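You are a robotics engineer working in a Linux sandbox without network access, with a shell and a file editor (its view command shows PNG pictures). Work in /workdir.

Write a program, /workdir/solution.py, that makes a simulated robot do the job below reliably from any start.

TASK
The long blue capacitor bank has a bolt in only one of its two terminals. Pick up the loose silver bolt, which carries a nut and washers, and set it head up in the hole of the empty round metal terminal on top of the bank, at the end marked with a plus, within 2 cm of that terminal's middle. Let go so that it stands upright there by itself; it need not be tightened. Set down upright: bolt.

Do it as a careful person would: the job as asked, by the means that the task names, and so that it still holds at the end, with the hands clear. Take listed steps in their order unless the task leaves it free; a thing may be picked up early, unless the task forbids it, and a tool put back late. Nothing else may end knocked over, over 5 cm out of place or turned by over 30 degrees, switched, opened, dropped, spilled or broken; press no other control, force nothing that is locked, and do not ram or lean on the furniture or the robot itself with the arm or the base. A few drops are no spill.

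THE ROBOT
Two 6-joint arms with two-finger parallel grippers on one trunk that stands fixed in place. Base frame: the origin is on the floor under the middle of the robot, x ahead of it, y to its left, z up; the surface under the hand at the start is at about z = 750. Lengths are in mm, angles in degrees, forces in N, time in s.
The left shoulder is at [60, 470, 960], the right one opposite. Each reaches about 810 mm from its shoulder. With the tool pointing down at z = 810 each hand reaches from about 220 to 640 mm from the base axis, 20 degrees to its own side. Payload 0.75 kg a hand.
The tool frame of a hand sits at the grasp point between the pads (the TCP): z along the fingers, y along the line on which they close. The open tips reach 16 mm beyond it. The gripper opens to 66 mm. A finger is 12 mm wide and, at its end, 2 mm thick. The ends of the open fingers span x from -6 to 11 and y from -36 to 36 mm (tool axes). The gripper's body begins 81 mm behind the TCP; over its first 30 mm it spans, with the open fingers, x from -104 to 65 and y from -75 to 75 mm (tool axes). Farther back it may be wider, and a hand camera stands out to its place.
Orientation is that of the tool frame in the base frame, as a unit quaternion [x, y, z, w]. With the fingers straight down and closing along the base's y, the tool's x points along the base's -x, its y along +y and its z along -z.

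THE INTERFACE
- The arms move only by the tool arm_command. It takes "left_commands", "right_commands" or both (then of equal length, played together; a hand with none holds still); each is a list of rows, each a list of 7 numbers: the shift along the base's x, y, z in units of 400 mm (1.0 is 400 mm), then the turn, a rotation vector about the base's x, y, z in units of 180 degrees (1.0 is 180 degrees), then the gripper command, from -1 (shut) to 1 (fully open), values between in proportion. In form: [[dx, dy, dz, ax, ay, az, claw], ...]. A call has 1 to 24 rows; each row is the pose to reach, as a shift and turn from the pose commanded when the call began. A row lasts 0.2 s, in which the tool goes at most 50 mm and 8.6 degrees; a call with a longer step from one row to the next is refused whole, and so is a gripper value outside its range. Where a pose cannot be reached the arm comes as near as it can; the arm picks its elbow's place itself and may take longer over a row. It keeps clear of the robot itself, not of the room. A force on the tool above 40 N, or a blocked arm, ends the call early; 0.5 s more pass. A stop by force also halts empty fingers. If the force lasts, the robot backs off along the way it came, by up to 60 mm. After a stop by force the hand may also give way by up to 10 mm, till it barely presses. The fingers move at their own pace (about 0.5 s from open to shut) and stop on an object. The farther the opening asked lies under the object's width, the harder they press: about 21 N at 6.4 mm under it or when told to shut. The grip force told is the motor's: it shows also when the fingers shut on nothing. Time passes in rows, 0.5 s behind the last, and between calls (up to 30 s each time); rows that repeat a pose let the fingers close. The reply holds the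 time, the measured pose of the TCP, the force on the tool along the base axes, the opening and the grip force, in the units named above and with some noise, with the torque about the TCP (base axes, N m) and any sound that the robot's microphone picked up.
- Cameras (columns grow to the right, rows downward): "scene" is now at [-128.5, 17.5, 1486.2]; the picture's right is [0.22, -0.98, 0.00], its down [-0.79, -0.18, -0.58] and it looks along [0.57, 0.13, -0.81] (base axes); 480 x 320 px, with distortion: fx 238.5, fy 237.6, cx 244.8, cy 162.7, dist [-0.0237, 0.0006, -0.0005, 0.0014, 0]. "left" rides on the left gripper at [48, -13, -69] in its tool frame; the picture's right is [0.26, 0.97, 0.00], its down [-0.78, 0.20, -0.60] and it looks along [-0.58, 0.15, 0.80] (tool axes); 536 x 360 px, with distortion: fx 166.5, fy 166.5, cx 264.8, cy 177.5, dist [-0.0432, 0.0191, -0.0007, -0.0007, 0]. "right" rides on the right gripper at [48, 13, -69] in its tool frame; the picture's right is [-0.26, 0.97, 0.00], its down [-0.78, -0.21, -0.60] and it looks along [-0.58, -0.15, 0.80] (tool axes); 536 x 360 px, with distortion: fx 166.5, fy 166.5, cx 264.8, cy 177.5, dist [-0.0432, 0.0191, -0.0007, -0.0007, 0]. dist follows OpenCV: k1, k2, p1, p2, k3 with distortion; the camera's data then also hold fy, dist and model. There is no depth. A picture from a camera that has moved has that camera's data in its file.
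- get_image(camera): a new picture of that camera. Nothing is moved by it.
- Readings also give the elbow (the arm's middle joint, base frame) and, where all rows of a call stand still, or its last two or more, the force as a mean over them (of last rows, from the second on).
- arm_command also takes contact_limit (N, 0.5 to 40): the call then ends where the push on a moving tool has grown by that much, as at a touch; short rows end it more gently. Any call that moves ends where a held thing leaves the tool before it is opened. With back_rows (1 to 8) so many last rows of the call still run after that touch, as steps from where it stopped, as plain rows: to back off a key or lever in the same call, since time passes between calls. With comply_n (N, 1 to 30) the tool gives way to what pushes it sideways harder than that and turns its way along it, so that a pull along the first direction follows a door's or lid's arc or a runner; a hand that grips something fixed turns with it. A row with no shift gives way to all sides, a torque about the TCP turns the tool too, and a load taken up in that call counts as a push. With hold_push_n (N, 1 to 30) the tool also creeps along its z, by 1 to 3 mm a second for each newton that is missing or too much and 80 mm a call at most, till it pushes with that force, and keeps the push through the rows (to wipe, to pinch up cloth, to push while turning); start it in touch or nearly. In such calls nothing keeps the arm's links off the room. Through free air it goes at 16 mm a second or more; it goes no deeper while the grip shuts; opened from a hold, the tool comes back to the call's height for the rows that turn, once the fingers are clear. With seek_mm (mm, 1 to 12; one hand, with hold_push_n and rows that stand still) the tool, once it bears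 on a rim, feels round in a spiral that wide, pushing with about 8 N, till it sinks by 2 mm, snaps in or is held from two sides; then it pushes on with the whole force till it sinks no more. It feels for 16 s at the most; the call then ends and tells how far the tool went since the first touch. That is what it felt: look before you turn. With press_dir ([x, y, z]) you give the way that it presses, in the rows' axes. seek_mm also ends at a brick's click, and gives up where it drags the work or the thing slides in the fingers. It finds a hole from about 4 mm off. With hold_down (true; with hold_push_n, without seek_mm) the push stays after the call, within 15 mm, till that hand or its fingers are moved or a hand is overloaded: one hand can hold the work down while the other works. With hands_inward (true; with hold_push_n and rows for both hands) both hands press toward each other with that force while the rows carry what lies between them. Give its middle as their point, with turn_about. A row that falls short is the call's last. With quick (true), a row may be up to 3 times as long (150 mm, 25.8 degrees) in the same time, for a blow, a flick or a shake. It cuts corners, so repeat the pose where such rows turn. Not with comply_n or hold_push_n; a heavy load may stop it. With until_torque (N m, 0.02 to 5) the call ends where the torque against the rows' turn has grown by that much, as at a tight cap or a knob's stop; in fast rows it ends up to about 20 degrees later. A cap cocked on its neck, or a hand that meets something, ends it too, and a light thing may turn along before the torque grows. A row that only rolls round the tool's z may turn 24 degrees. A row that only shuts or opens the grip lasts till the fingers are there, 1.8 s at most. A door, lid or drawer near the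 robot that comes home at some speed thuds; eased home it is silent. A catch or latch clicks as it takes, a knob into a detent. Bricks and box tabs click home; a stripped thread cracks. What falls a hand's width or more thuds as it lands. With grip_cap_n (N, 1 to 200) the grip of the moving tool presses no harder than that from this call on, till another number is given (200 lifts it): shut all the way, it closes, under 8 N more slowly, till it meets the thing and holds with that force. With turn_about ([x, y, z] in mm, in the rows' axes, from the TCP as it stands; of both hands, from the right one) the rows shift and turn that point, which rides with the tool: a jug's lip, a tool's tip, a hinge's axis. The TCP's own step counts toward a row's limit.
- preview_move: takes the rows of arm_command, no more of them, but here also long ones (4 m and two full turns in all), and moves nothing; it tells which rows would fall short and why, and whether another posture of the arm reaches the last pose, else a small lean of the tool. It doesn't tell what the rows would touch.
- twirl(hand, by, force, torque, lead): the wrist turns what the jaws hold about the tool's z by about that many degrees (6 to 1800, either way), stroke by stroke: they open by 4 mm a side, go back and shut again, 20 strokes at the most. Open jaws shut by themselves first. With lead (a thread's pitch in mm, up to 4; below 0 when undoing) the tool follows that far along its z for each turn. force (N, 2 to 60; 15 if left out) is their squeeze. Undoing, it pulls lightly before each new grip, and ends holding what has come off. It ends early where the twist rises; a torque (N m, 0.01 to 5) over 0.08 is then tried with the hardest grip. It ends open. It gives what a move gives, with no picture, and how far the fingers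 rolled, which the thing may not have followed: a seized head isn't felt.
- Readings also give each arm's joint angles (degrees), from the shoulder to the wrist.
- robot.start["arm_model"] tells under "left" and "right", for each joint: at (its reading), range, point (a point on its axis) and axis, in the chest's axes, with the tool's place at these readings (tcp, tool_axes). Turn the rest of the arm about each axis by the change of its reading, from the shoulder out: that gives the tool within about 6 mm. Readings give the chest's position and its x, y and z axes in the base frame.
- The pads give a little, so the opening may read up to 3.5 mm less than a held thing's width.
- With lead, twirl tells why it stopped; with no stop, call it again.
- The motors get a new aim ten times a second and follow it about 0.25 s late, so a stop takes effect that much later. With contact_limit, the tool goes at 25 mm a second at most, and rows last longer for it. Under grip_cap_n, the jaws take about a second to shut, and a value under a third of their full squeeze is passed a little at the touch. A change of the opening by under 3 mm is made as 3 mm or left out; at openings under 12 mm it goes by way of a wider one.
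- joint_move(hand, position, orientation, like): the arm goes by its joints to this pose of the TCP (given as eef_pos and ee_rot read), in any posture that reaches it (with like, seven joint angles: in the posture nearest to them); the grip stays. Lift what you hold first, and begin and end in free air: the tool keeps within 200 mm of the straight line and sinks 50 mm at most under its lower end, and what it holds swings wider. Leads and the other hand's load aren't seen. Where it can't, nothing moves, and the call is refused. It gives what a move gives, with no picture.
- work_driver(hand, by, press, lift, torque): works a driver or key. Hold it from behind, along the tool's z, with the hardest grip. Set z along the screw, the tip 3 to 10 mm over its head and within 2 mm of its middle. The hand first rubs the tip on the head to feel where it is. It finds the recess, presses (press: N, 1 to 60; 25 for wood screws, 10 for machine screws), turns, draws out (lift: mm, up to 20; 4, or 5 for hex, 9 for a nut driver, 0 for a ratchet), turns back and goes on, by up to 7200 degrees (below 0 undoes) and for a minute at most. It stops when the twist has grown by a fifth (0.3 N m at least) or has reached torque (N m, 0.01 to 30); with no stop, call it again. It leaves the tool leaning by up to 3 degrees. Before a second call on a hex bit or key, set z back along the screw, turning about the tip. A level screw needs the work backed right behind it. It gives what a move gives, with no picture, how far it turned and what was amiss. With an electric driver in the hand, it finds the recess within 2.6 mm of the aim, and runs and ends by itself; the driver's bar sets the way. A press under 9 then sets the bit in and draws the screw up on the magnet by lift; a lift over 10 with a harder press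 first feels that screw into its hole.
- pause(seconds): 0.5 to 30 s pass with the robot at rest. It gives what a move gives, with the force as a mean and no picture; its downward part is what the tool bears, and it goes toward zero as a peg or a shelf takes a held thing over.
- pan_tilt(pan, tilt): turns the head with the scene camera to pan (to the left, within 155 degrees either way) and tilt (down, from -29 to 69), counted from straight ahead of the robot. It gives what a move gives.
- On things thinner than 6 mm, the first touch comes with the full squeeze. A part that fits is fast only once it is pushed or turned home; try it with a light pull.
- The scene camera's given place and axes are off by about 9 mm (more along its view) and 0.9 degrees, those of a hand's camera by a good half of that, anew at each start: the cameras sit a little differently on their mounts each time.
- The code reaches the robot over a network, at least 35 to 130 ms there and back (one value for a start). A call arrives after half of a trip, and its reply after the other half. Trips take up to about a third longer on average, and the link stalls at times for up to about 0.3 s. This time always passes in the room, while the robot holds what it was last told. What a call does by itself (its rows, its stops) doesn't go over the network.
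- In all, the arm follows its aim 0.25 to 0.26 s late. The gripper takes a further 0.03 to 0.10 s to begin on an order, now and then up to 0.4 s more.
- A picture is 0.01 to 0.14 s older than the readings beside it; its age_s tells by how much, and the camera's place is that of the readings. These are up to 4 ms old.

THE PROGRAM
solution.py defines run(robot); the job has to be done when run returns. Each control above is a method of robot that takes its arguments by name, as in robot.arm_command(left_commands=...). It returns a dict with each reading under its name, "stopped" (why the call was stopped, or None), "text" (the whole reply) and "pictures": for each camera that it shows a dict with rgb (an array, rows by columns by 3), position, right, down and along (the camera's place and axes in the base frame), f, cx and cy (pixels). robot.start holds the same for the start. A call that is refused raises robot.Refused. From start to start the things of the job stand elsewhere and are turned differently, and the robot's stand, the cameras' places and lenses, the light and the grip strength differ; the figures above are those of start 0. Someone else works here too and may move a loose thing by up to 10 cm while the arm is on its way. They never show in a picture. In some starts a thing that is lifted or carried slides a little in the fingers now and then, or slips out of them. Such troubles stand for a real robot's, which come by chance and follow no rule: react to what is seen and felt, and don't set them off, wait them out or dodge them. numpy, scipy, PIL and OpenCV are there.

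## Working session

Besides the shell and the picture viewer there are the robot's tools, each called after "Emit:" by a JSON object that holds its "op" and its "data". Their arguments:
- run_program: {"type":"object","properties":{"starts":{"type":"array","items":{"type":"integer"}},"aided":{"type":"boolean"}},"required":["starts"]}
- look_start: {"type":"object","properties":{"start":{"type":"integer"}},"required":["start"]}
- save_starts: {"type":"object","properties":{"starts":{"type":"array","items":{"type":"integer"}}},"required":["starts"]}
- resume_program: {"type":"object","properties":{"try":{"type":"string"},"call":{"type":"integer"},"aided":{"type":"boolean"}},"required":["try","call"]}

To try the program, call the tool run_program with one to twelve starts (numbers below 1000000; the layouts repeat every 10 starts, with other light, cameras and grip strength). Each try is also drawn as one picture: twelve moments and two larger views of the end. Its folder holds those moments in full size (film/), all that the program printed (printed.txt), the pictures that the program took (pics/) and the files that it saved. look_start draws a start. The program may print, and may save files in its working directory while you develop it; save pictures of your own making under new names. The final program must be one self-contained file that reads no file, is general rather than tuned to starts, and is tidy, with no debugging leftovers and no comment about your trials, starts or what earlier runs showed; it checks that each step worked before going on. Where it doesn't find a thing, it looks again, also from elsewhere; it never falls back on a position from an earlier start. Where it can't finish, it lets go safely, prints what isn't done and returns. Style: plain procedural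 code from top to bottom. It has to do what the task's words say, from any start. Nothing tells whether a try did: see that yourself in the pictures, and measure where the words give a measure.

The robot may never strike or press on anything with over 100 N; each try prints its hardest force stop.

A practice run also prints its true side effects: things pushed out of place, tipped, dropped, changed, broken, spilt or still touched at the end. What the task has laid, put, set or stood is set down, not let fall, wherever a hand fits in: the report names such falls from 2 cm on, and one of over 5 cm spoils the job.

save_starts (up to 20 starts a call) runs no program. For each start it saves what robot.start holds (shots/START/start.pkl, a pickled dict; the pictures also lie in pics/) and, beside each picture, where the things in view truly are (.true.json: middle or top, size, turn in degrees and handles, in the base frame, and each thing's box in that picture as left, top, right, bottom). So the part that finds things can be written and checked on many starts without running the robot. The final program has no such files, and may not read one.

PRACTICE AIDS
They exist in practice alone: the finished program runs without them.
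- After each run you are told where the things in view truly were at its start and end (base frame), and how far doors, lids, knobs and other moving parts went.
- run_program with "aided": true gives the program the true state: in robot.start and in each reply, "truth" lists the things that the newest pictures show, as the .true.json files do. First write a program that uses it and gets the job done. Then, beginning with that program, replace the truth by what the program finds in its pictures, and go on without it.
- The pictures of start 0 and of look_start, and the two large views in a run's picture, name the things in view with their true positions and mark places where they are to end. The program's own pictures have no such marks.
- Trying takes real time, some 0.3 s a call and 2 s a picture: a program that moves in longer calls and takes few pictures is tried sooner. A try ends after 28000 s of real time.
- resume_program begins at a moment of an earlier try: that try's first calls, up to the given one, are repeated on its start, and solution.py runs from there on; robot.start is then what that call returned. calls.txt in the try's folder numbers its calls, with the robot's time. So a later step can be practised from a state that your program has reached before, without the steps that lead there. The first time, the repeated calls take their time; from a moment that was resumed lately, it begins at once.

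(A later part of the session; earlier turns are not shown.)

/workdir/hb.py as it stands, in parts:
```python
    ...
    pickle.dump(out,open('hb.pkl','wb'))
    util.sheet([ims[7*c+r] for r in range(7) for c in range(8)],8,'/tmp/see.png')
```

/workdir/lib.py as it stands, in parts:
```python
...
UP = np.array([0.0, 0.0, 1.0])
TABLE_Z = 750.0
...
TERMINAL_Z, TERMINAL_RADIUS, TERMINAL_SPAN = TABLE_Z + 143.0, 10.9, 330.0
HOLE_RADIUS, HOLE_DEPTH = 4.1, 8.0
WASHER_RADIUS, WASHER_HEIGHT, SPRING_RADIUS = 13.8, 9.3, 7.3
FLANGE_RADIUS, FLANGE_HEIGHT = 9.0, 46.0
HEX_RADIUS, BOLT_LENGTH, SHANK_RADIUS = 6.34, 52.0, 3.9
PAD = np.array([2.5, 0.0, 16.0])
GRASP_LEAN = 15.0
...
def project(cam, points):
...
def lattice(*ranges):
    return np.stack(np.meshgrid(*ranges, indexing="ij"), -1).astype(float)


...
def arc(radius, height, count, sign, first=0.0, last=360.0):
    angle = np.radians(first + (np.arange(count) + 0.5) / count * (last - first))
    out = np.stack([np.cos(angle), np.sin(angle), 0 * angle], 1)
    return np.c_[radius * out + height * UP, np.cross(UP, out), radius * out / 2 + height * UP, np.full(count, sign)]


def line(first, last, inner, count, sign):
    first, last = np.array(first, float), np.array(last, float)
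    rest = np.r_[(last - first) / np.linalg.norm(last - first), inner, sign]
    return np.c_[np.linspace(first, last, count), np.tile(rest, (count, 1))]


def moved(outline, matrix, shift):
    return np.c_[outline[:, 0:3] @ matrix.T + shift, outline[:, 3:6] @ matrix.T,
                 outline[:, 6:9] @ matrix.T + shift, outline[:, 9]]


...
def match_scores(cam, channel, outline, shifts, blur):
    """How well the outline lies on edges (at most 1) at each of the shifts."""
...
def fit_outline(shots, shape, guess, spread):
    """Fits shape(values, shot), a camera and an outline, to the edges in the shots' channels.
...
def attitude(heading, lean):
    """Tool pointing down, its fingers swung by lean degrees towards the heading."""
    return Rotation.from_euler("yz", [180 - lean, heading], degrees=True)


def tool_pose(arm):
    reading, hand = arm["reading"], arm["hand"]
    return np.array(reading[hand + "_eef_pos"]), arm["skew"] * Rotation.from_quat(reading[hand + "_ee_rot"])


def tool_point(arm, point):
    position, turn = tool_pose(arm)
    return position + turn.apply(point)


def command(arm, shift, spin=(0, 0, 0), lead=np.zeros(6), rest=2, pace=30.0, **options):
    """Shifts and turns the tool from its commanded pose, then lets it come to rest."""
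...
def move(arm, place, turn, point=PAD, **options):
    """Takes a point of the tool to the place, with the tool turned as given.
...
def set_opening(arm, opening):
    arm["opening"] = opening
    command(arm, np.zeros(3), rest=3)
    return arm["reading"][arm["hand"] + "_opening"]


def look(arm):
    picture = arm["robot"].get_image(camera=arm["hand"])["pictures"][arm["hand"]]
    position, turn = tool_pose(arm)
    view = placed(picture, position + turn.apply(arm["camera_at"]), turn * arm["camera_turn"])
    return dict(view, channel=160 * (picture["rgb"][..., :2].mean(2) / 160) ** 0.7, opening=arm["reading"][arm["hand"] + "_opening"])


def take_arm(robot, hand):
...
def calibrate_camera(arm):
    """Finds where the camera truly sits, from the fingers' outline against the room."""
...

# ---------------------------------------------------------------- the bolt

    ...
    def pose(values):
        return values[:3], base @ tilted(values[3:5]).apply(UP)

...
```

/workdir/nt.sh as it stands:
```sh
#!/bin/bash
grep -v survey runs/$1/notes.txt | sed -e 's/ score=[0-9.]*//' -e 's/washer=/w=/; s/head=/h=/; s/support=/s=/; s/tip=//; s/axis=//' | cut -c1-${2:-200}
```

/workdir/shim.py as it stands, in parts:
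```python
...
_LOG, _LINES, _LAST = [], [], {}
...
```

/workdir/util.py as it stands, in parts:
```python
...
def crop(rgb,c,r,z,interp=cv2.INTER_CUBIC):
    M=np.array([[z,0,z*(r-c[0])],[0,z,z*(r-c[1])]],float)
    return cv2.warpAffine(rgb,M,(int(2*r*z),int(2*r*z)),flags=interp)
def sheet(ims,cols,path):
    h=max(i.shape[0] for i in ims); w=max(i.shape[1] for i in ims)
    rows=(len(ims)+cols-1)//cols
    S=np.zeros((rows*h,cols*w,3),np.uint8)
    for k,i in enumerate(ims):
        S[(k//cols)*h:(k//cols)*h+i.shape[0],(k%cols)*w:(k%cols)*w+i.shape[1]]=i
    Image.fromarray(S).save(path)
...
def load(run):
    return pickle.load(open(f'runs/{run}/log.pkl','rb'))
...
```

```bash
cd /workdir && cp lib.py lib_old.py && python - <<'E'
s=open('lib.py').read()
i=s.index('# ---------------------------------------------------------------- the bolt')
s=s[:i]+'''# ---------------------------------------------------------------- finding things

WASHER = np.vstack([arc(WASHER_RADIUS, 0.0, 16, 0, 60, 140), arc(WASHER_RADIUS, 0.0, 16, 0, -140, -60),
                    arc(WASHER_RADIUS, -0.8, 18, 0, -60, 60), arc(SPRING_RADIUS, 0.7, 10, -1, -70, 70)])
FLANGE = np.vstack([arc(FLANGE_RADIUS, FLANGE_HEIGHT - CROWN_HEIGHT, 12, 0, 20, 110),
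                    arc(FLANGE_RADIUS, FLANGE_HEIGHT - CROWN_HEIGHT, 12, 0, -110, -20)])
TERMINAL = np.vstack([arc(TERMINAL_RADIUS, 0.0, 48, 1), arc(HOLE_RADIUS, 0.0, 12, -1, 90, 270)])


def hexagon(yaw):
    """The rim of the head's top, with a corner towards the yaw."""
    side = line([HEX_RADIUS, -2.2, 0], [HEX_RADIUS, 2.2, 0], [0, 0, 0], 4, 1)
    turns = Rotation.from_euler("z", yaw + np.arange(30, 360, 60)[:, None], degrees=True)
    return np.vstack([moved(side, matrix, 0.0) for matrix in turns.as_matrix()])


def facing(view, place, outline):
    """The outline, turned about the vertical so that its x points to the camera."""
    towards = view["position"] - place
    return moved(outline, Rotation.from_euler("z", np.arctan2(towards[1], towards[0])).as_matrix(), 0.0)


def disc_near(view, outline, place, radius, heights=(0.0,)):
    """The middle of a level round part, and which points of its outline are borne out."""
    span = np.arange(-radius, radius + 0.1, 1.0)
    places = (place + lattice(span, span, heights)).reshape(-1, 3)
    outline = facing(view, place, outline)
    guess = places[match_scores(view, view["channel"], outline[::2], places, 1.0).argmax()]
    return fit_outline([view], lambda values, shot: (shot, moved(outline, np.eye(3), values)), guess, [8, 8, 8])


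def head_near(view, place, radius):
    """The middle of the head's top, the yaw of a corner, and the share of its rim that is borne out."""
    span, yaws = np.arange(-radius, radius + 0.1, 0.6), np.arange(0, 60, 10)
    places = (place + lattice(span, span, [0.0])).reshape(-1, 3)
    flange = facing(view, place, FLANGE)
    scores = np.array([match_scores(view, view["channel"], np.vstack([hexagon(yaw), flange[::2]]), places, 0.8) for yaw in yaws])
    turn, spot = np.unravel_index(scores.argmax(), scores.shape)
    values, borne = fit_outline([view], lambda values, shot: (shot, moved(np.vstack([hexagon(values[3]), flange]), np.eye(3), values[:3])),
                                np.r_[places[spot], yaws[turn]], [8, 8, 1.5, 20])
    return values[:3], values[3], borne[:24].mean() * (scores.max() > 0.5)


def sighting(arm, marks):
    """Keeps points seen at known heights over a place, in the tool's axes, with the tool's read pose."""
    position, turn = tool_pose(arm)
    return {"position": position, "turn": arm["skew"].inv() * turn,
            "marks": [(height, turn.inv().apply(point - position)) for height, point in marks]}


def triangulate(arm, sightings, guess):
    """Gives the place that the sightings agree on, and corrects the tool's read attitude by them."""
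    prior = arm["skew"].as_rotvec(degrees=True)

    def misses(values):
        skew = Rotation.from_rotvec(values[3:6], degrees=True)
        parts = [(values[3:6] - prior) / 3]
        for seen, drift in zip(sightings, values[6:].reshape(-1, 3)):
            parts.append(drift / (0.1 + 0.012 * np.linalg.norm(seen["position"] - sightings[-1]["position"])))
            for height, point in seen["marks"]:
                ray = point - arm["camera_at"]
                reach = np.linalg.norm(ray)
                miss = (skew * seen["turn"]).inv().apply(values[:3] + height * UP + drift - seen["position"]) - point
                along = miss @ ray / reach
                parts += [(miss - along * ray / reach) / (0.002 * reach), [along / (0.025 * reach)]]
        return np.concatenate(parts)

    fit = least_squares(misses, np.r_[guess, prior, np.zeros(3 * len(sightings))], loss="soft_l1")
    arm["skew"] = Rotation.from_rotvec(fit.x[3:6], degrees=True)
    note("triangulate", fit.x[:3], fit.x[3:6], np.abs(fit.fun).max())
    return fit.x[:3]


def sight_bolt(arm, view, foot, radius, heights=(0.0,)):
    """A sighting of the standing bolt, with the yaw of its head where that shows, or None."""
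    washer, borne = disc_near(view, WASHER, foot + WASHER_HEIGHT * UP, radius, heights)
    head, yaw, support = head_near(view, washer + (CROWN_HEIGHT - WASHER_HEIGHT) * UP, 6)
    note("sight", washer - WASHER_HEIGHT * UP, borne.mean(), head - washer, yaw, support)
    if borne.mean() < 0.45:
        return None
    if support < 0.65:
        return dict(sighting(arm, [(WASHER_HEIGHT, washer)]), corner=None)
    corner = tool_pose(arm)[1].inv().apply([np.cos(np.radians(yaw)), np.sin(np.radians(yaw)), 0])
    return dict(sighting(arm, [(WASHER_HEIGHT, washer), (CROWN_HEIGHT, head)]), corner=corner)


def head_yaw(arm, sightings):
    """The yaw of the head's corners, between -30 and 30 degrees, or None."""
    corners = [(arm["skew"] * seen["turn"]).apply(seen["corner"]) for seen in sightings if seen["corner"] is not None]
    if not corners:
        return None
    return np.degrees(np.angle(sum(complex(*corner[:2]) ** 6 for corner in corners))) / 6


def note(*things):
    pass
'''
s=s.replace("HEX_RADIUS, BOLT_LENGTH, SHANK_RADIUS = 6.34, 52.0, 3.9","HEX_RADIUS, CROWN_HEIGHT, BOLT_LENGTH = 6.27, 51.3, 52.0").replace("FLANGE_RADIUS, FLANGE_HEIGHT = 9.0, 46.0","FLANGE_RADIUS, FLANGE_HEIGHT = 8.85, 45.6")
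open('lib.py','w').write(s)
E
cat > common.py <<'E'


def approach(robot):
    truth = {t["name"]: t for t in robot.start["truth"]}
    bank = np.array(truth["supercapacitor bank"]["centre"])
    right = take_arm(robot, "right")
    if tool_pose(right)[0][1] > -350:
        move(right, np.array([330.0, -420.0, 1060.0]), attitude(0, 0))
    arm = take_arm(robot, "left")
    command(arm, max(1130 - tool_pose(arm)[0][2], 0) * UP, rest=0)
    calibrate_camera(arm)
    turn = attitude(0, GRASP_LEAN)
    move(arm, np.array([bank[0] - 100, bank[1], 980]), turn)
    view = look(arm)
    foot = np.array(_LAST["truth"]["plus terminal bolt"]["centre"]) - 26 * UP
    foot = disc_near(view, WASHER, foot + WASHER_HEIGHT * UP, 36, (-8, 0, 8))[0] - WASHER_HEIGHT * UP
    foot = view["position"] + (foot - view["position"]) * (TABLE_Z - view["position"][2]) / (foot[2] - view["position"][2])
    set_opening(arm, 36.0)
    sightings = []
    for gap, side, radius in ((100, 0, 22), (55, 30, 12), (50, -30, 10), (60, 0, 8), (40, 0, 6), (20, 0, 6)):
        move(arm, foot + (H + gap) * UP + [0, side, 0], turn)
        seen = sight_bolt(arm, look(arm), foot, radius, (-8, 0, 8))
        if seen:
            sightings.append(seen)
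            foot = triangulate(arm, sightings, foot)
            yaw = head_yaw(arm, sightings)
            if yaw is not None and gap > 45:
                turn = attitude(yaw, GRASP_LEAN)
            note("at", tool_point(arm, PAD) - foot, yaw)
    return arm, bank, foot, turn, sightings
E
cat > exp4.py <<'E'


H = 53.5
def run(robot):
    arm, bank, foot, turn, sightings = approach(robot)
    arm["opening"] = 26.0
    move(arm, foot + H * UP, turn)
    for _ in range(24):
        rel = tool_point(arm, PAD) - foot
        if np.hypot(*rel[:2]) > 1.5:
            note("adjust", rel)
            command(arm, np.r_[-rel[:2] * 0.8, 0]); continue
        if rel[2] < 54:
            arm["opening"] = 0.0
            command(arm, np.zeros(3), rest=7, grip_cap_n=3.0)
            got = arm["reading"]["left_opening"]
            note("GAUGE", got, arm["reading"]["left_gripper_force"], tool_point(arm, PAD) - foot)
            look(arm)
            set_opening(arm, 26.0)
            w, b = disc_near(look(arm), WASHER, foot + WASHER_HEIGHT * UP, 4)
            note("washer", w - WASHER_HEIGHT * UP - foot, b.mean())
            if got > 15: break
        if rel[2] < 44: break
        command(arm, -max(1.0, rel[2] - 53) * UP)
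    move(arm, foot + 150 * UP, turn)
E
cat lib.py common.py exp4.py shim.py > solution.py; python -c "import solution"
```

```text
(no output)
```

Emit:
{"op": "run_program", "data": {"starts": [10,15,16], "aided": true}}

```text
start 10: the program ran to its end; ended at 56 s after 46 calls; force stops 0; side effects: none; picture: runs/016_start10/film.png
truly, at the start (base frame, mm): supercapacitor bank middle [335.0, 49.0, 821.0], turned -82.0 degrees; fan rotor middle [246.0, 428.0, 858.0], turned to -0.0 degrees (shut 0.0, open 360.0); hand fan middle [246.0, 428.0, 831.0], turned 51.0 degrees; load resistor middle [380.0, -430.0, 757.0], turned -78.0 degrees; test lamp middle [500.0, -450.0, 771.0], turned -98.0 degrees; glass fuse middle [470.0, -535.0, 753.0], turned -65.0 degrees; adapter plus wire middle [369.0, 392.0, 779.0]; red tape marker middle [355.0, 369.0, 776.0], turned -91.0 degrees; spanner middle [270.0, -500.0, 754.0], turned -82.0 degrees; ceramic fuse middle [510.0, -547.0, 753.0], turned -105.0 degrees; marker pen middle [370.0, -640.0, 759.0], turned 7.0 degrees; power adapter middle [486.0, 322.0, 791.0], turned -115.0 degrees; power strip middle [427.0, 374.0, 766.0], turned -115.0 degrees; adapter plus wire middle [352.0, 322.0, 759.0]; fan stand middle [246.0, 428.0, 763.0], turned 51.0 degrees; nine-volt battery middle [620.0, -415.0, 774.0], turned -80.0 degrees
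truly, at the end (base frame, mm): plus terminal bolt middle [249.0, 105.0, 776.0], turned -121.0 degrees; supercapacitor bank middle [335.0, 49.0, 821.0], turned -82.0 degrees; plus terminal nut middle [249.0, 105.0, 765.0], turned to 90.0 degrees (shut 0.0, open 7862.0); plus spring washer middle [249.0, 105.0, 761.0], slid to 0.3 (shut 0.0, open 28.0); plus terminal washer middle [249.0, 105.0, 758.0], slid to -0.2 (shut 0.0, open 27.0); minus terminal bolt middle [359.0, -117.0, 919.0], turned -82.0 degrees; adapter minus wire middle [430.0, 66.0, 752.0]; red clip lead middle [451.0, 140.0, 758.0]; red meter lead middle [468.0, 43.0, 764.0]; black meter lead middle [466.0, 22.0, 762.0]; load resistor middle [380.0, -430.0, 757.0], turned -78.0 degrees; test lamp middle [500.0, -450.0, 771.0], turned -98.0 degrees; glass fuse middle [470.0, -535.0, 753.0], turned -65.0 degrees; spanner middle [270.0, -500.0, 754.0], turned -82.0 degrees; ceramic fuse middle [510.0, -547.0, 753.0], turned -105.0 degrees; red banana plug middle [504.0, -49.0, 783.0], turned -97.0 degrees
truly, parts that move: fan rotor turns from 0 (shut) to 360 (open) degrees: -0 at the start, -0 to -0 on the way, -0 at the end; black alligator clip lever turns from 0 (shut) to 38 (open) degrees: -0 at the start, -0 to -0 on the way, -0 at the end; pliers handle turns from 0 (shut) to 34 (open) degrees: 5 at the start, 5 to 5 on the way, 5 at the end; plus terminal nut turns from 0 (shut) to 7862 (open) degrees: 90 at the start, 90 to 90 on the way, 90 at the end; plus terminal washer slides from 0 (shut) to 27 (open) mm: -0.2 at the start, -0.2 to -0.2 on the way, -0.2 at the end; minus spring washer slides from 0 (shut) to 44 (open) mm: 0.3 at the start, 0.3 to 0.3 on the way, 0.3 at the end; minus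 terminal washer slides from 0 (shut) to 43 (open) mm: -0 at the start, -0 to -0 on the way, -0 at the end; plus spring washer slides from 0 (shut) to 28 (open) mm: 0.3 at the start, 0.3 to 0.3 on the way, 0.3 at the end

start 15: the program ran to its end; ended at 41 s after 33 calls; force stops 0; side effects: none; picture: runs/016_start15/film.png
truly, at the start (base frame, mm): plus terminal bolt middle [340.0, -26.0, 776.0], turned 77.0 degrees; supercapacitor bank middle [435.0, 49.0, 821.0], turned -82.0 degrees; minus terminal bolt middle [459.0, -117.0, 919.0], turned -82.0 degrees; minus terminal nut middle [459.0, -117.0, 900.0], turned to 90.0 degrees (shut 0.0, open 12470.0); minus terminal washer middle [459.0, -117.0, 894.0], slid to -0.0 (shut 0.0, open 43.0); plus terminal nut middle [340.0, -26.0, 765.0], turned to 90.0 degrees (shut 0.0, open 7862.0); plus terminal washer middle [340.0, -26.0, 758.0], slid to -0.2 (shut 0.0, open 27.0); pliers handle middle [367.0, -197.0, 756.0], turned to 5.0 degrees (shut 0.0, open 34.0); pliers middle [388.0, -199.0, 756.0], turned 81.0 degrees; fan rotor middle [346.0, 428.0, 858.0], turned to -0.0 degrees (shut 0.0, open 360.0); hand fan middle [346.0, 428.0, 831.0], turned 51.0 degrees; black alligator clip lever middle [452.0, -260.0, 756.0], turned to -0.0 degrees (shut 0.0, open 38.0); black alligator clip middle [459.0, -257.0, 756.0], turned 138.0 degrees; adapter minus wire middle [530.0, 66.0, 752.0]; adapter plus wire middle [452.0, 322.0, 759.0]; red meter lead middle [568.0, 43.0, 764.0]
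truly, at the end (base frame, mm): plus terminal bolt middle [340.0, -25.0, 776.0], turned 75.0 degrees; supercapacitor bank middle [435.0, 49.0, 821.0], turned -82.0 degrees; minus terminal nut middle [459.0, -117.0, 900.0], turned to 90.0 degrees (shut 0.0, open 12470.0); plus terminal nut middle [340.0, -25.0, 765.0], turned to 90.0 degrees (shut 0.0, open 7862.0); minus terminal bolt middle [459.0, -117.0, 919.0], turned -82.0 degrees; minus terminal washer middle [459.0, -117.0, 894.0], slid to -0.0 (shut 0.0, open 43.0); plus spring washer middle [340.0, -25.0, 761.0], slid to 0.3 (shut 0.0, open 28.0); plus terminal washer middle [340.0, -25.0, 758.0], slid to -0.2 (shut 0.0, open 27.0); pliers handle middle [367.0, -197.0, 756.0], turned to 5.0 degrees (shut 0.0, open 34.0); pliers middle [388.0, -199.0, 756.0], turned 81.0 degrees; black meter lead middle [566.0, 22.0, 762.0]; red meter lead middle [568.0, 43.0, 764.0]; adapter plus wire middle [514.0, 140.0, 754.0]; black alligator clip middle [459.0, -257.0, 756.0], turned 138.0 degrees; black alligator clip lever middle [452.0, -260.0, 756.0], turned to -0.0 degrees (shut 0.0, open 38.0); red clip lead middle [551.0, 140.0, 758.0]
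truly, parts that move: minus terminal nut turns from 0 (shut) to 12470 (open) degrees: 90 at the start, 90 to 90 on the way, 90 at the end; minus terminal washer slides from 0 (shut) to 43 (open) mm: -0 at the start, -0 to -0 on the way, -0 at the end; plus terminal nut turns from 0 (shut) to 7862 (open) degrees: 90 at the start, 90 to 90 on the way, 90 at the end; plus terminal washer slides from 0 (shut) to 27 (open) mm: -0.2 at the start, -0.2 to -0.2 on the way, -0.2 at the end; pliers handle turns from 0 (shut) to 34 (open) degrees: 5 at the start, 5 to 5 on the way, 5 at the end; fan rotor turns from 0 (shut) to 360 (open) degrees: -0 at the start, -0 to -0 on the way, -0 at the end; black alligator clip lever turns from 0 (shut) to 38 (open) degrees: -0 at the start, -0 to -0 on the way, -0 at the end; multimeter range dial turns from 0 (shut) to 180 (open) degrees: 54 at the start, 54 to 54 on the way, 54 at the end

start 16: the program ran to its end; ended at 51 s after 40 calls; force stops 0; side effects: none; picture: runs/016_start16/film.png
truly, at the start (base frame, mm): plus terminal bolt middle [237.0, -31.0, 776.0], turned 100.0 degrees; supercapacitor bank middle [335.0, 49.0, 821.0], turned -82.0 degrees; minus terminal bolt middle [359.0, -117.0, 919.0], turned -82.0 degrees; minus terminal washer middle [359.0, -117.0, 894.0], slid to -0.0 (shut 0.0, open 43.0); plus terminal washer middle [237.0, -31.0, 758.0], slid to -0.2 (shut 0.0, open 27.0); fan rotor middle [246.0, 428.0, 858.0], turned to -0.0 degrees (shut 0.0, open 360.0); power adapter middle [486.0, 322.0, 791.0], turned -115.0 degrees; adapter minus wire middle [430.0, 66.0, 752.0]; hand fan middle [246.0, 428.0, 831.0], turned 51.0 degrees; black meter lead middle [466.0,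 22.0, 762.0]; red tape marker middle [355.0, 368.0, 776.0], turned -91.0 degrees; red meter lead middle [468.0, 43.0, 764.0]; adapter plus wire middle [369.0, 392.0, 779.0]; red banana plug middle [504.0, -49.0, 783.0], turned -97.0 degrees; black banana plug middle [501.0, -68.0, 783.0], turned -97.0 degrees; adapter plus wire middle [352.0, 322.0, 759.0]
truly, at the end (base frame, mm): plus terminal bolt middle [238.0, -32.0, 776.0], turned 100.0 degrees; supercapacitor bank middle [335.0, 49.0, 821.0], turned -82.0 degrees; plus terminal nut middle [238.0, -32.0, 765.0], turned to 90.0 degrees (shut 0.0, open 7862.0); minus terminal nut middle [359.0, -117.0, 900.0], turned to 90.0 degrees (shut 0.0, open 12470.0); minus spring washer middle [359.0, -117.0, 896.0], slid to 0.3 (shut 0.0, open 44.0); minus terminal washer middle [359.0, -117.0, 894.0], slid to -0.0 (shut 0.0, open 43.0); minus terminal bolt middle [359.0, -117.0, 919.0], turned -82.0 degrees; plus spring washer middle [238.0, -32.0, 761.0], slid to 0.3 (shut 0.0, open 28.0); plus terminal washer middle [238.0, -32.0, 758.0], slid to -0.2 (shut 0.0, open 27.0); pliers handle middle [267.0, -197.0, 756.0], turned to 5.0 degrees (shut 0.0, open 34.0); pliers middle [288.0, -199.0, 756.0], turned 81.0 degrees; adapter minus wire middle [430.0, 66.0, 752.0]; black meter lead middle [466.0, 22.0, 762.0]; red meter lead middle [468.0, 43.0, 764.0]; adapter plus wire middle [414.0, 140.0, 754.0]; black banana plug middle [501.0, -68.0, 783.0], turned -97.0 degrees
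truly, parts that move: minus terminal washer slides from 0 (shut) to 43 (open) mm: -0 at the start, -0 to -0 on the way, -0 at the end; plus terminal washer slides from 0 (shut) to 27 (open) mm: -0.2 at the start, -0.2 to -0.2 on the way, -0.2 at the end; fan rotor turns from 0 (shut) to 360 (open) degrees: -0 at the start, -0 to -0 on the way, -0 at the end; red alligator clip lever turns from 0 (shut) to 38 (open) degrees: -0 at the start, -0 to -0 on the way, -0 at the end; black alligator clip lever turns from 0 (shut) to 38 (open) degrees: -0 at the start, -0 to -0 on the way, -0 at the end; pliers handle turns from 0 (shut) to 34 (open) degrees: 5 at the start, 5 to 5 on the way, 5 at the end; plus terminal nut turns from 0 (shut) to 7862 (open) degrees: 90 at the start, 90 to 90 on the way, 90 at the end; plus spring washer slides from 0 (shut) to 28 (open) mm: 0.3 at the start, 0.3 to 0.3 on the way, 0.3 at the end
```

```bash
cd /workdir && for s in 10 15 16; do echo == $s; ./nt.sh 016_start$s | grep -v -e truth -e sight -e triang; done
```

```text
== 10
#6 v1 mount [43.7 -15.4 -66.4] 0.986
#11 v3 at [7.4 15.4 157.1] -0.675
#13 v4 at [1.7 28.3 112.3] -2.2
#15 v5 at [-2.2 -27.3 99.4] 1.8
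#17 v6 at [-0.515 -3.5 115.6] 2.0
#19 v7 at [-1.2 0.630 95.1] 1.8
#21 v8 at [0.411 -1.3 73.6] 1.9
#24 v8 GAUGE 12.8 3.3 [0.148 1.4 51.6]
#27 v10 washer [1.1 0.932 -0.414] 0.950
#29 v10 GAUGE 12.8 3.9 [0.247 1.6 50.2]
#32 v12 washer [2.1 1.2 -0.224] 0.867
#34 v12 GAUGE 12.8 3.4 [0.447 1.8 48.5]
#37 v14 washer [2.7 1.7 0.189] 0.950
#38 v14 adjust [0.046 2.1 47.9]
#39 v14 adjust [-0.485 2.4 46.6]
#40 v14 adjust [-0.388 2.5 45.8]
#42 v14 GAUGE 17.0 3.6 [0.809 -0.157 44.4]
#45 v16 washer [1.9 0.851 0.088] 0.950
== 15
#7 v1 mount [48.9 -15.0 -71.6] 1.0
#12 v3 at [-7.3 -0.513 151.8] 28.9
#14 v4 at [0.116 24.4 111.3] 27.9
#16 v5 at [-1.1 -27.9 101.4] 27.2
#18 v6 at [1.1 -0.270 106.5] 27.9
#20 v7 at [-1.8 0.636 93.9] 28.6
#22 v8 at [1.8 -1.0 83.6] 29.4
#24 v8 GAUGE 12.9 3.0 [-1.1 0.629 50.5]
#27 v10 washer [-0.441 0.752 0.508] 0.933
#29 v10 GAUGE 16.0 2.3 [-0.871 0.058 49.3]
#32 v12 washer [-0.506 0.653 0.726] 0.850
== 16
#7 v1 mount [53.0 -10.9 -71.7] 1.0
#12 v3 at [1.2 1.8 148.3] None
#14 v4 at [1.4 33.5 107.1] -12.1
#16 v5 at [0.559 -29.0 110.2] -10.7
#18 v6 at [-0.917 0.031 106.0] -8.6
#20 v7 at [1.4 -0.808 102.1] -8.0
#22 v8 at [0.345 0.410 74.2] -7.5
#24 v8 GAUGE 12.7 4.3 [-1.5 1.1 50.9]
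#27 v10 washer [0.707 0.213 -0.559] 1.0
#28 v10 adjust [-1.4 1.2 49.8]
#29 v10 adjust [-1.6 1.3 48.6]
#31 v10 GAUGE 12.7 3.9 [0.159 -2.0 49.0]
#34 v12 washer [1.4 -0.594 -0.118] 0.883
#36 v12 GAUGE 16.5 2.0 [0.591 -1.1 47.1]
#39 v14 washer [1.7 -0.784 -0.773] 0.917
```

```bash
cd /workdir && cat > exp.py <<'E'


H = 50.8
def held_bolt(arm, view, grip):
    position, turn = tool_pose(arm)
    crown, axis = position + turn.apply(grip["crown"]), turn.apply(grip["axis"])
    span = CROWN_HEIGHT - WASHER_HEIGHT
    washer, borne = disc_near(view, WASHER, crown - span * axis, 7)
    ray = (washer - view["position"]) / np.linalg.norm(washer - view["position"])
    reach = (crown - view["position"]) @ ray
    aside = np.linalg.norm(view["position"] + reach * ray - crown)
    point = view["position"] + (reach + np.sqrt(max(span ** 2 - aside ** 2, 0))) * ray
    axis = (crown - point) / np.linalg.norm(crown - point)
    new = {"crown": grip["crown"], "axis": turn.inv().apply(axis), "foot": turn.inv().apply(point - WASHER_HEIGHT * axis - position)}
    note("held", new, "world axis", axis, borne.mean(), "range", (washer - point) @ ray, "open", arm["reading"]["left_opening"])
    return new


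def sight_terminal(arm, view, place, radius, heights=(0.0,)):
    middle, borne = disc_near(dict(view, channel=view["rgb"][..., 0]), TERMINAL, place, radius, heights)
    note("terminal", middle, borne[:48].mean(), borne[48:].mean())
    return sighting(arm, [(0.0, middle)]) if borne[:48].mean() > 0.55 else None


def grasp(robot):
    arm, bank, foot, turn, sightings = approach(robot)
    arm["opening"] = 26.0
    move(arm, foot + H * UP, turn)
    for _ in range(8):
        rel = tool_point(arm, PAD) - foot
        note("landed", rel)
        if rel[2] < 52: break
        command(arm, np.r_[-rel[:2] * 0.8, -max(1.0, (rel[2] - H) * 0.7)])
    arm["opening"] = 0.0
    command(arm, np.zeros(3), rest=7, grip_cap_n=3.0)
    got = arm["reading"]["left_opening"]
    note("GAUGE", got, arm["reading"]["left_gripper_force"], tool_point(arm, PAD) - foot)
    if not 11 < got < 14.5:
        set_opening(arm, 26.0); return
    position, now = tool_pose(arm)
    crown = now.inv().apply(foot + CROWN_HEIGHT * UP - position) * [1, 0, 1]
    grip = held_bolt(arm, look(arm), {"crown": crown, "axis": now.inv().apply(UP)})
    for _ in range(3):
        command(arm, -2.5 * UP)
        note("seat", arm["reading"]["left_opening"], tool_point(arm, PAD) - foot, arm["reading"]["left_force"])
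    position, now = tool_pose(arm)
    grip["crown"] = grip["crown"] + grip["axis"] * ((foot + CROWN_HEIGHT * UP - position - now.apply(grip["crown"]))[2])
    grip = held_bolt(arm, look(arm), grip)
    command(arm, np.zeros(3), rest=3, grip_cap_n=200.0)
    note("squeeze", arm["reading"]["left_opening"], arm["reading"]["left_gripper_force"])
    grip = held_bolt(arm, look(arm), grip)
    command(arm, 8 * UP)
    if not move(arm, foot + 40 * UP, turn, grip["foot"], pace=10): return
    grip = held_bolt(arm, look(arm), grip)
    if not move(arm, foot + 225 * UP, turn, grip["foot"]): return
    grip = held_bolt(arm, look(arm), grip)
    return arm, bank, turn, grip


def run(robot):
    got = grasp(robot)
    if not got: return
    arm, bank, turn, grip = got
    goal = bank + [-25, 161, 72]
    sightings = []
    for offset, radius in (([0, 0, 80], 28), ([0, 32, 35], 10), ([0, -32, 35], 8), ([0, 0, 65], 6), ([0, 0, 45], 6)):
        turn = Rotation.align_vectors([UP], [turn.apply(grip["axis"])])[0] * turn
        if not move(arm, goal + offset, turn, grip["foot"]): return
        view = look(arm)
        grip = held_bolt(arm, view, grip)
        seen = sight_terminal(arm, view, goal, radius, (-8, 0, 8))
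        if seen:
            sightings.append(seen)
            goal = triangulate(arm, sightings, goal)
        note("at", tool_point(arm, grip["foot"]) - goal)
    for gap in (23, 3):
        move(arm, goal + gap * UP, turn, grip["foot"])
        note("at", tool_point(arm, grip["foot"]) - goal)
    for _ in range(4):
        rel = tool_point(arm, grip["foot"]) - goal
        if np.hypot(*rel[:2]) < 0.8 or rel[2] < 1: break
        command(arm, np.r_[-rel[:2] * 0.8, 0])
        note("at", tool_point(arm, grip["foot"]) - goal)
    grip = held_bolt(arm, look(arm), grip)
    if arm["reading"]["left_opening"] < 5: return
    command(arm, np.zeros(3), rest=3, hold_push_n=4.0, seek_mm=3.0, press_dir=[0, 0, -1])
    note("seek", tool_point(arm, grip["foot"]) - goal, arm["reading"]["left_force"], arm["reading"]["left_opening"])
    grip = held_bolt(arm, look(arm), grip)
    note("at", tool_point(arm, grip["foot"]) - goal)
    if (tool_point(arm, grip["foot"]) - goal)[2] > -4: return
    set_opening(arm, 30.0)
    look(arm)
    move(arm, tool_point(arm, PAD) + 70 * UP, turn)
    look(arm)
E
cat lib.py common.py exp.py shim.py > solution.py; python -c "import solution"
```

```text
(no output)
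```

Emit:
{"op": "run_program", "data": {"starts": [10,16], "aided": true}}

```text
start 10: the program ran to its end; ended at 38 s after 32 calls; force stops 0; side effects: none; picture: runs/017_start10/film.png
truly, at the start (base frame, mm): supercapacitor bank middle [335.0, 49.0, 821.0], turned -82.0 degrees; fan rotor middle [246.0, 428.0, 858.0], turned to -0.0 degrees (shut 0.0, open 360.0); hand fan middle [246.0, 428.0, 831.0], turned 51.0 degrees; load resistor middle [380.0, -430.0, 757.0], turned -78.0 degrees; test lamp middle [500.0, -450.0, 771.0], turned -98.0 degrees; glass fuse middle [470.0, -535.0, 753.0], turned -65.0 degrees; adapter plus wire middle [369.0, 392.0, 779.0]; red tape marker middle [355.0, 369.0, 776.0], turned -91.0 degrees; spanner middle [270.0, -500.0, 754.0], turned -82.0 degrees; ceramic fuse middle [510.0, -547.0, 753.0], turned -105.0 degrees; marker pen middle [370.0, -640.0, 759.0], turned 7.0 degrees; power adapter middle [486.0, 322.0, 791.0], turned -115.0 degrees; power strip middle [427.0, 374.0, 766.0], turned -115.0 degrees; adapter plus wire middle [352.0, 322.0, 759.0]; fan stand middle [246.0, 428.0, 763.0], turned 51.0 degrees; nine-volt battery middle [620.0, -415.0, 774.0], turned -80.0 degrees
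truly, at the end (base frame, mm): plus terminal bolt middle [247.0, 107.0, 776.0], turned -130.0 degrees; supercapacitor bank middle [335.0, 49.0, 821.0], turned -82.0 degrees; plus terminal nut middle [247.0, 107.0, 765.0], turned to 90.0 degrees (shut 0.0, open 7862.0); plus spring washer middle [247.0, 107.0, 761.0], slid to 0.3 (shut 0.0, open 28.0); plus terminal washer middle [247.0, 107.0, 759.0], slid to -0.2 (shut 0.0, open 27.0); adapter minus wire middle [430.0, 66.0, 752.0]; red clip lead middle [451.0, 140.0, 758.0]; red meter lead middle [468.0, 43.0, 764.0]; black meter lead middle [466.0, 22.0, 762.0]; minus terminal bolt middle [359.0, -117.0, 919.0], turned -82.0 degrees; load resistor middle [380.0, -430.0, 757.0], turned -78.0 degrees; red probe lead middle [521.0, 157.0, 755.0]; test lamp middle [500.0, -450.0, 771.0], turned -98.0 degrees; glass fuse middle [470.0, -535.0, 753.0], turned -65.0 degrees; red banana plug middle [504.0, -49.0, 783.0], turned -97.0 degrees; tied coil of test leads middle [544.0, 113.0, 755.0], turned -90.0 degrees
truly, parts that move: fan rotor turns from 0 (shut) to 360 (open) degrees: -0 at the start, -0 to -0 on the way, -0 at the end; black alligator clip lever turns from 0 (shut) to 38 (open) degrees: -0 at the start, -0 to -0 on the way, -0 at the end; pliers handle turns from 0 (shut) to 34 (open) degrees: 5 at the start, 5 to 5 on the way, 5 at the end; plus terminal nut turns from 0 (shut) to 7862 (open) degrees: 90 at the start, 90 to 90 on the way, 90 at the end; plus terminal washer slides from 0 (shut) to 27 (open) mm: -0.2 at the start, -0.2 to -0.2 on the way, -0.2 at the end; minus terminal washer slides from 0 (shut) to 43 (open) mm: -0 at the start, -0 to -0 on the way, -0 at the end; fan button slides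 from 0 (shut) to 2 (open) mm: -0 at the start, -0 to -0 on the way, -0 at the end; plus spring washer slides from 0 (shut) to 28 (open) mm: 0.3 at the start, 0.3 to 0.3 on the way, 0.3 at the end

start 16: the program ran to its end; ended at 40 s after 33 calls; force stops 0; side effects: none; picture: runs/017_start16/film.png
truly, at the start (base frame, mm): plus terminal bolt middle [237.0, -31.0, 776.0], turned 100.0 degrees; supercapacitor bank middle [335.0, 49.0, 821.0], turned -82.0 degrees; minus terminal bolt middle [359.0, -117.0, 919.0], turned -82.0 degrees; minus terminal washer middle [359.0, -117.0, 894.0], slid to -0.0 (shut 0.0, open 43.0); plus terminal washer middle [237.0, -31.0, 758.0], slid to -0.2 (shut 0.0, open 27.0); fan rotor middle [246.0, 428.0, 858.0], turned to -0.0 degrees (shut 0.0, open 360.0); power adapter middle [486.0, 322.0, 791.0], turned -115.0 degrees; adapter minus wire middle [430.0, 66.0, 752.0]; hand fan middle [246.0, 428.0, 831.0], turned 51.0 degrees; black meter lead middle [466.0, 22.0, 762.0]; red tape marker middle [355.0, 368.0, 776.0], turned -91.0 degrees; red meter lead middle [468.0, 43.0, 764.0]; adapter plus wire middle [369.0, 392.0, 779.0]; red banana plug middle [504.0, -49.0, 783.0], turned -97.0 degrees; black banana plug middle [501.0, -68.0, 783.0], turned -97.0 degrees; adapter plus wire middle [352.0, 322.0, 759.0]
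truly, at the end (base frame, mm): plus terminal bolt middle [237.0, -28.0, 776.0], turned 98.0 degrees; supercapacitor bank middle [335.0, 49.0, 821.0], turned -82.0 degrees; plus terminal nut middle [237.0, -28.0, 765.0], turned to 90.0 degrees (shut 0.0, open 7862.0); plus spring washer middle [237.0, -28.0, 761.0], slid to 0.3 (shut 0.0, open 28.0); plus terminal washer middle [237.0, -28.0, 758.0], slid to -0.2 (shut 0.0, open 27.0); minus terminal washer middle [359.0, -117.0, 894.0], slid to -0.0 (shut 0.0, open 43.0); minus spring washer middle [359.0, -117.0, 896.0], slid to 0.3 (shut 0.0, open 44.0); minus terminal nut middle [359.0, -117.0, 900.0], turned to 90.0 degrees (shut 0.0, open 12470.0); minus terminal bolt middle [359.0, -117.0, 919.0], turned -82.0 degrees; pliers handle middle [267.0, -197.0, 756.0], turned to 5.0 degrees (shut 0.0, open 34.0); pliers middle [288.0, -199.0, 756.0], turned 81.0 degrees; adapter minus wire middle [430.0, 66.0, 752.0]; black meter lead middle [466.0, 22.0, 762.0]; red meter lead middle [468.0, 43.0, 764.0]; adapter plus wire middle [414.0, 140.0, 754.0]; black alligator clip middle [359.0, -257.0, 756.0], turned 138.0 degrees
truly, parts that move: minus terminal washer slides from 0 (shut) to 43 (open) mm: -0 at the start, -0 to -0 on the way, -0 at the end; plus terminal washer slides from 0 (shut) to 27 (open) mm: -0.2 at the start, -0.2 to -0.2 on the way, -0.2 at the end; fan rotor turns from 0 (shut) to 360 (open) degrees: -0 at the start, -0 to -0 on the way, -0 at the end; red alligator clip lever turns from 0 (shut) to 38 (open) degrees: -0 at the start, -0 to -0 on the way, -0 at the end; black alligator clip lever turns from 0 (shut) to 38 (open) degrees: -0 at the start, -0 to -0 on the way, -0 at the end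; pliers handle turns from 0 (shut) to 34 (open) degrees: 5 at the start, 5 to 5 on the way, 5 at the end; plus terminal nut turns from 0 (shut) to 7862 (open) degrees: 90 at the start, 90 to 90 on the way, 90 at the end; plus spring washer slides from 0 (shut) to 28 (open) mm: 0.3 at the start, 0.3 to 0.3 on the way, 0.3 at the end
```

```bash
cd /workdir && for s in 10 16; do echo == $s; ./nt.sh 017_start$s 250| sed -n '/landed/,$p' | sed -e 's/crown=[^]]*]//'; done
```

```text
== 10
#22 v8 landed [-0.260 1.0 51.4]
#23 v8 GAUGE 12.8 2.6 [-0.788 1.4 49.5]
#24 v8    truth [[248.0 106.0 776.0] 0 [750.0 802.0]] [[-0.010 0.010 1.0] -0.200]
#24 v9 held { [-0.245 0.012 -0.969] foot=[13.9 -0.636 64.2]} world axis [-0.013 0.009 1.000] 0.933 range 0.820 open 12.8
#25 v9 seat 12.8 [0.183 0.933 49.7] [0.300 -1.1 6.2]
#26 v9 seat 12.8 [0.613 1.2 47.8] [-0.200 2.5 7.6]
#27 v9 seat 12.8 [1.1 0.306 47.7] [-0.600 2.2 12.6]
#28 v9    truth [[249.0 105.0 776.0] 1 [750.0 802.0]] [[0.020 -0.010 1.0] -0.200]
#28 v10 held { [-0.276 -0.012 -0.961] foot=[15.0 0.647 62.0]} world axis [0.010 -0.009 1.000] 0.850 range 0.333 open 12.8
#29 v10 squeeze 12.2 27.3
#30 v10    truth [[249.0 104.0 776.0] 1 [750.0 802.0]] [[0.020 -0.010 1.0] -0.200]
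#30 v11 held { [-0.276 -0.014 -0.961] foot=[15.0 0.738 62.0]} world axis [0.008 -0.011 1.000] 0.883 range 0.363 open 12.2
#32 v11 STOPPED stopped in row 7 (left hand): the held thing left the tool; the commanded pose is now the measured one
#32 v11 TEXT stopped in row 7 (left hand): the held thing left the tool; the commanded pose is now the measured one
== 16
#23 v8 landed [-0.748 -0.182 50.6]
#24 v8 GAUGE 12.7 3.7 [-1.6 0.749 48.1]
#25 v8    truth [[237.0 -31.0 776.0] 1 [750.0 802.0]] [[0.000 0.010 1.0] -0.200]
#25 v9 held { [-0.272 0.011 -0.962] foot=[13.9 -0.559 62.7]} world axis [0.011 0.007 1.000] 0.983 range 0.760 open 12.7
#26 v9 seat 12.7 [-1.6 0.419 48.1] [-2.3 5.1 7.0]
#27 v9 seat 12.7 [-1.7 0.084 48.3] [-2.1 6.8 8.4]
#28 v9 seat 12.7 [-1.6 -0.348 48.3] [-1.9 8.7 12.3]
#29 v9    truth [[237.0 -31.0 776.0] 1 [750.0 802.0]] [[0.000 -0.010 1.0] -0.200]
#29 v10 held { [-0.268 -0.018 -0.963] foot=[13.8 0.943 62.9]} world axis [0.003 -0.015 1.000] 0.983 range -0.149 open 12.7
#30 v10 squeeze 11.9 33.3
#31 v10    truth [[238.0 -32.0 776.0] 1 [750.0 802.0]] [[0.000 -0.010 1.0] -0.200]
#31 v11 held { [-0.273 -0.021 -0.962] foot=[14.1 1.1 62.9]} world axis [0.004 -0.013 1.000] 0.983 range 0.737 open 11.9
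#33 v11 STOPPED stopped in row 6 (left hand): the held thing left the tool; the commanded pose is now the measured one
#33 v11 TEXT stopped in row 6 (left hand): the held thing left the tool; the commanded pose is now the measured one
```

```bash
cd /workdir && tail -8 runs/017_start10/calls.txt | cut -c1-300; ls runs/017_start10/film; cat > v3.py <<'E'
import pickle,numpy as np,cv2,util,sys
ims=[]
for r in sys.argv[1].split(','):
    L=pickle.load(open(f'runs/{r}/log.pkl','rb'))
    for i in map(int,sys.argv[2].split(',')):
        if i>=len(L): continue
        v=L[i][0]
        from scipy.spatial.transform import Rotation as R
        c=util.project(v,L[i][1]+R.from_quat(L[i][2]).apply([5,0,30]))[0]
        im=util.gam(util.crop(v['rgb'],c,int(sys.argv[4]) if len(sys.argv)>4 else 50,float(sys.argv[5]) if len(sys.argv)>5 else 4.5),0.6)
        cv2.putText(im,f'{r}:{i}',(3,14),0,0.5,(255,255,0),1)
        ims.append(im)
util.sheet(ims,int(sys.argv[3]),'/tmp/see.png')
E
python v3.py 017_start10,017_start16 9,10,11 3
```

```text
25 30.0 s arm_command
26 31.2 s arm_command
27 32.4 s arm_command
28 32.6 s get_image
29 34.0 s arm_command
30 34.1 s get_image
31 35.4 s arm_command
32 37.7 s arm_command
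00_0s.png
01_6s.png
02_6s.png
03_11s.png
04_17s.png
05_17s.png
06_22s.png
07_22s.png
08_29s.png
09_34s.png
10_34s.png
11_38s.png
```

View /tmp/see.png

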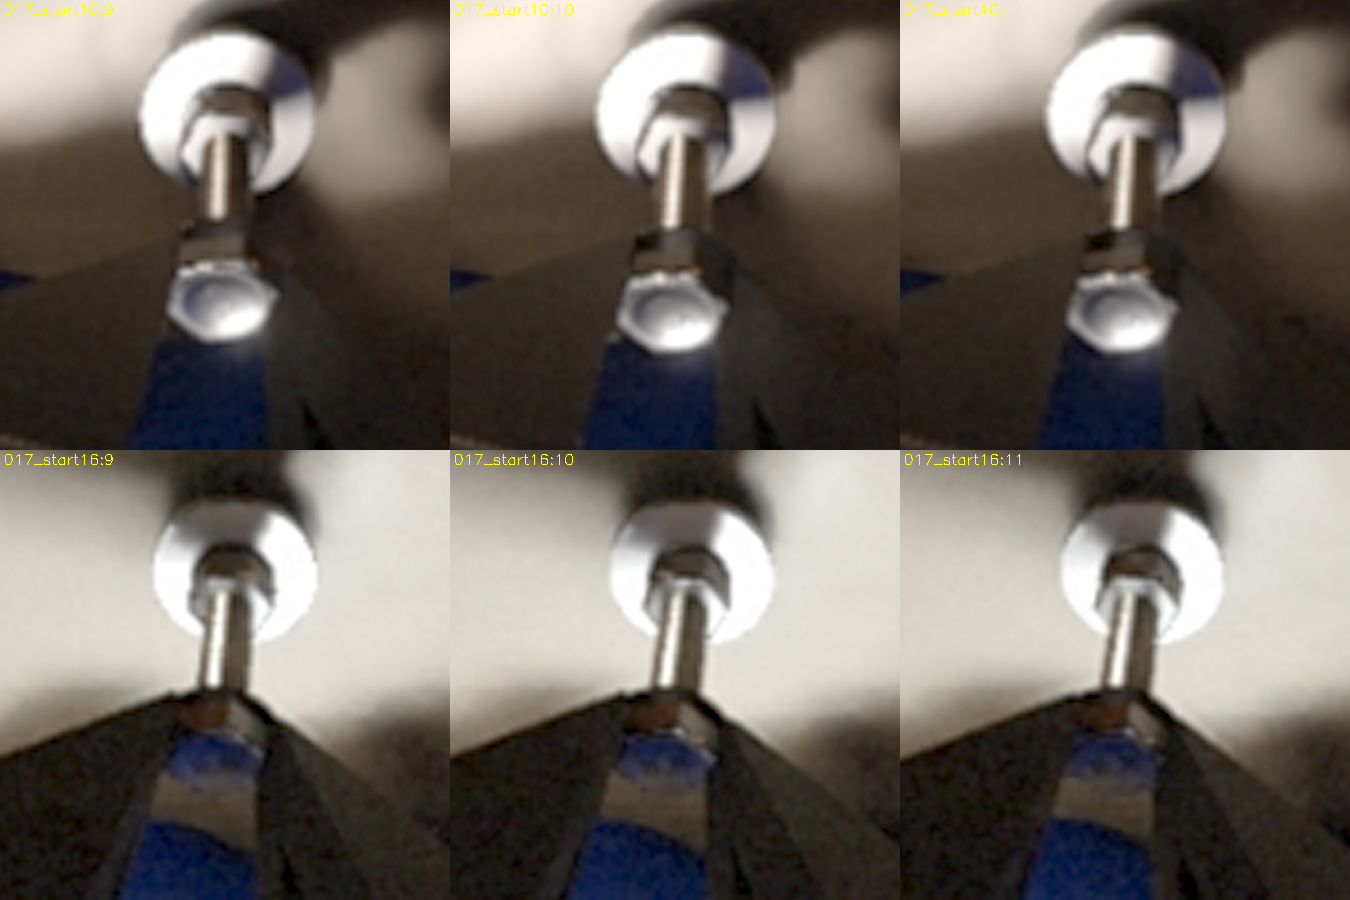

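```bash
cd /workdir && cat > exp6.py <<'E'


def run(robot):
    arm = {"robot": robot, "hand": "left", "reading": robot.start, "opening": 0.0, "skew": Rotation.identity(), "ways": np.zeros(6),
           "camera_at": np.array([43.7, -15.4, -66.4]), "camera_turn": Rotation.identity()}
    p0 = tool_pose(arm)[0]
    for k in range(9):
        ok = command(arm, (6 if k < 2 else 3 if k < 7 else 15) * UP)
        r = arm["reading"]
        note("up", tool_pose(arm)[0] - p0, r["left_opening"], r["left_gripper_force"], r["left_force"])
        look(arm)
        if not ok: break
E
cat lib.py exp6.py shim.py > solution.py; python -c "import solution"
```

```text
(no output)
```

Emit:
{"op": "resume_program", "data": {"try": "017_start10", "call": 29, "aided": true}}

```text
start 10: the program ran to its end; ended at 45 s after 16 calls; force stops 0; side effects: plus bolt tipped; plus bolt was dropped, not set down; picture: runs/018_start10/film.png
truly, at the start (base frame, mm): supercapacitor bank middle [335.0, 49.0, 821.0], turned -82.0 degrees; fan rotor middle [246.0, 428.0, 858.0], turned to -0.0 degrees (shut 0.0, open 360.0); hand fan middle [246.0, 428.0, 831.0], turned 51.0 degrees; load resistor middle [380.0, -430.0, 757.0], turned -78.0 degrees; test lamp middle [500.0, -450.0, 771.0], turned -98.0 degrees; glass fuse middle [470.0, -535.0, 753.0], turned -65.0 degrees; adapter plus wire middle [369.0, 392.0, 779.0]; red tape marker middle [355.0, 369.0, 776.0], turned -91.0 degrees; spanner middle [270.0, -500.0, 754.0], turned -82.0 degrees; ceramic fuse middle [510.0, -547.0, 753.0], turned -105.0 degrees; marker pen middle [370.0, -640.0, 759.0], turned 7.0 degrees; power adapter middle [486.0, 322.0, 791.0], turned -115.0 degrees; power strip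 middle [427.0, 374.0, 766.0], turned -115.0 degrees; adapter plus wire middle [352.0, 322.0, 759.0]; fan stand middle [246.0, 428.0, 763.0], turned 51.0 degrees; nine-volt battery middle [620.0, -415.0, 774.0], turned -80.0 degrees
truly, at the end (base frame, mm): supercapacitor bank middle [335.0, 49.0, 821.0], turned -82.0 degrees; adapter minus wire middle [430.0, 66.0, 752.0]; red clip lead middle [451.0, 140.0, 758.0]; red meter lead middle [468.0, 43.0, 764.0]; adapter plus wire middle [352.0, 322.0, 759.0]; black meter lead middle [466.0, 22.0, 762.0]; minus terminal bolt middle [359.0, -117.0, 919.0], turned -82.0 degrees; load resistor middle [380.0, -430.0, 757.0], turned -78.0 degrees; red probe lead middle [521.0, 157.0, 755.0]; test lamp middle [500.0, -450.0, 771.0], turned -98.0 degrees; glass fuse middle [470.0, -535.0, 753.0], turned -65.0 degrees; fan button middle [260.0, 417.0, 792.0], slid to -0.0 (shut 0.0, open 2.0); tied coil of test leads middle [544.0, 113.0, 755.0], turned -90.0 degrees; spanner middle [270.0, -500.0, 754.0], turned -82.0 degrees; red banana plug middle [504.0, -49.0, 783.0], turned -97.0 degrees; hand fan middle [246.0, 428.0, 831.0], turned 51.0 degrees
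truly, parts that move: fan rotor turns from 0 (shut) to 360 (open) degrees: -0 at the start, -0 to -0 on the way, -0 at the end; black alligator clip lever turns from 0 (shut) to 38 (open) degrees: -0 at the start, -0 to -0 on the way, -0 at the end; pliers handle turns from 0 (shut) to 34 (open) degrees: 5 at the start, 5 to 5 on the way, 5 at the end; red alligator clip lever turns from 0 (shut) to 38 (open) degrees: -0 at the start, -0 to -0 on the way, -0 at the end; plus terminal nut turns from 0 (shut) to 7862 (open) degrees: 90 at the start, 90 to 90 on the way, 90 at the end; plus spring washer slides from 0 (shut) to 28 (open) mm: 0.3 at the start, 0.3 to 0.3 on the way, 0.3 at the end; plus terminal washer slides from 0 (shut) to 27 (open) mm: -0.2 at the start, -0.2 to -0.2 on the way, -0.2 at the end; fan button slides from 0 (shut) to 2 (open) mm: -0 at the start, -0 to -0 on the way, -0 at the end
```

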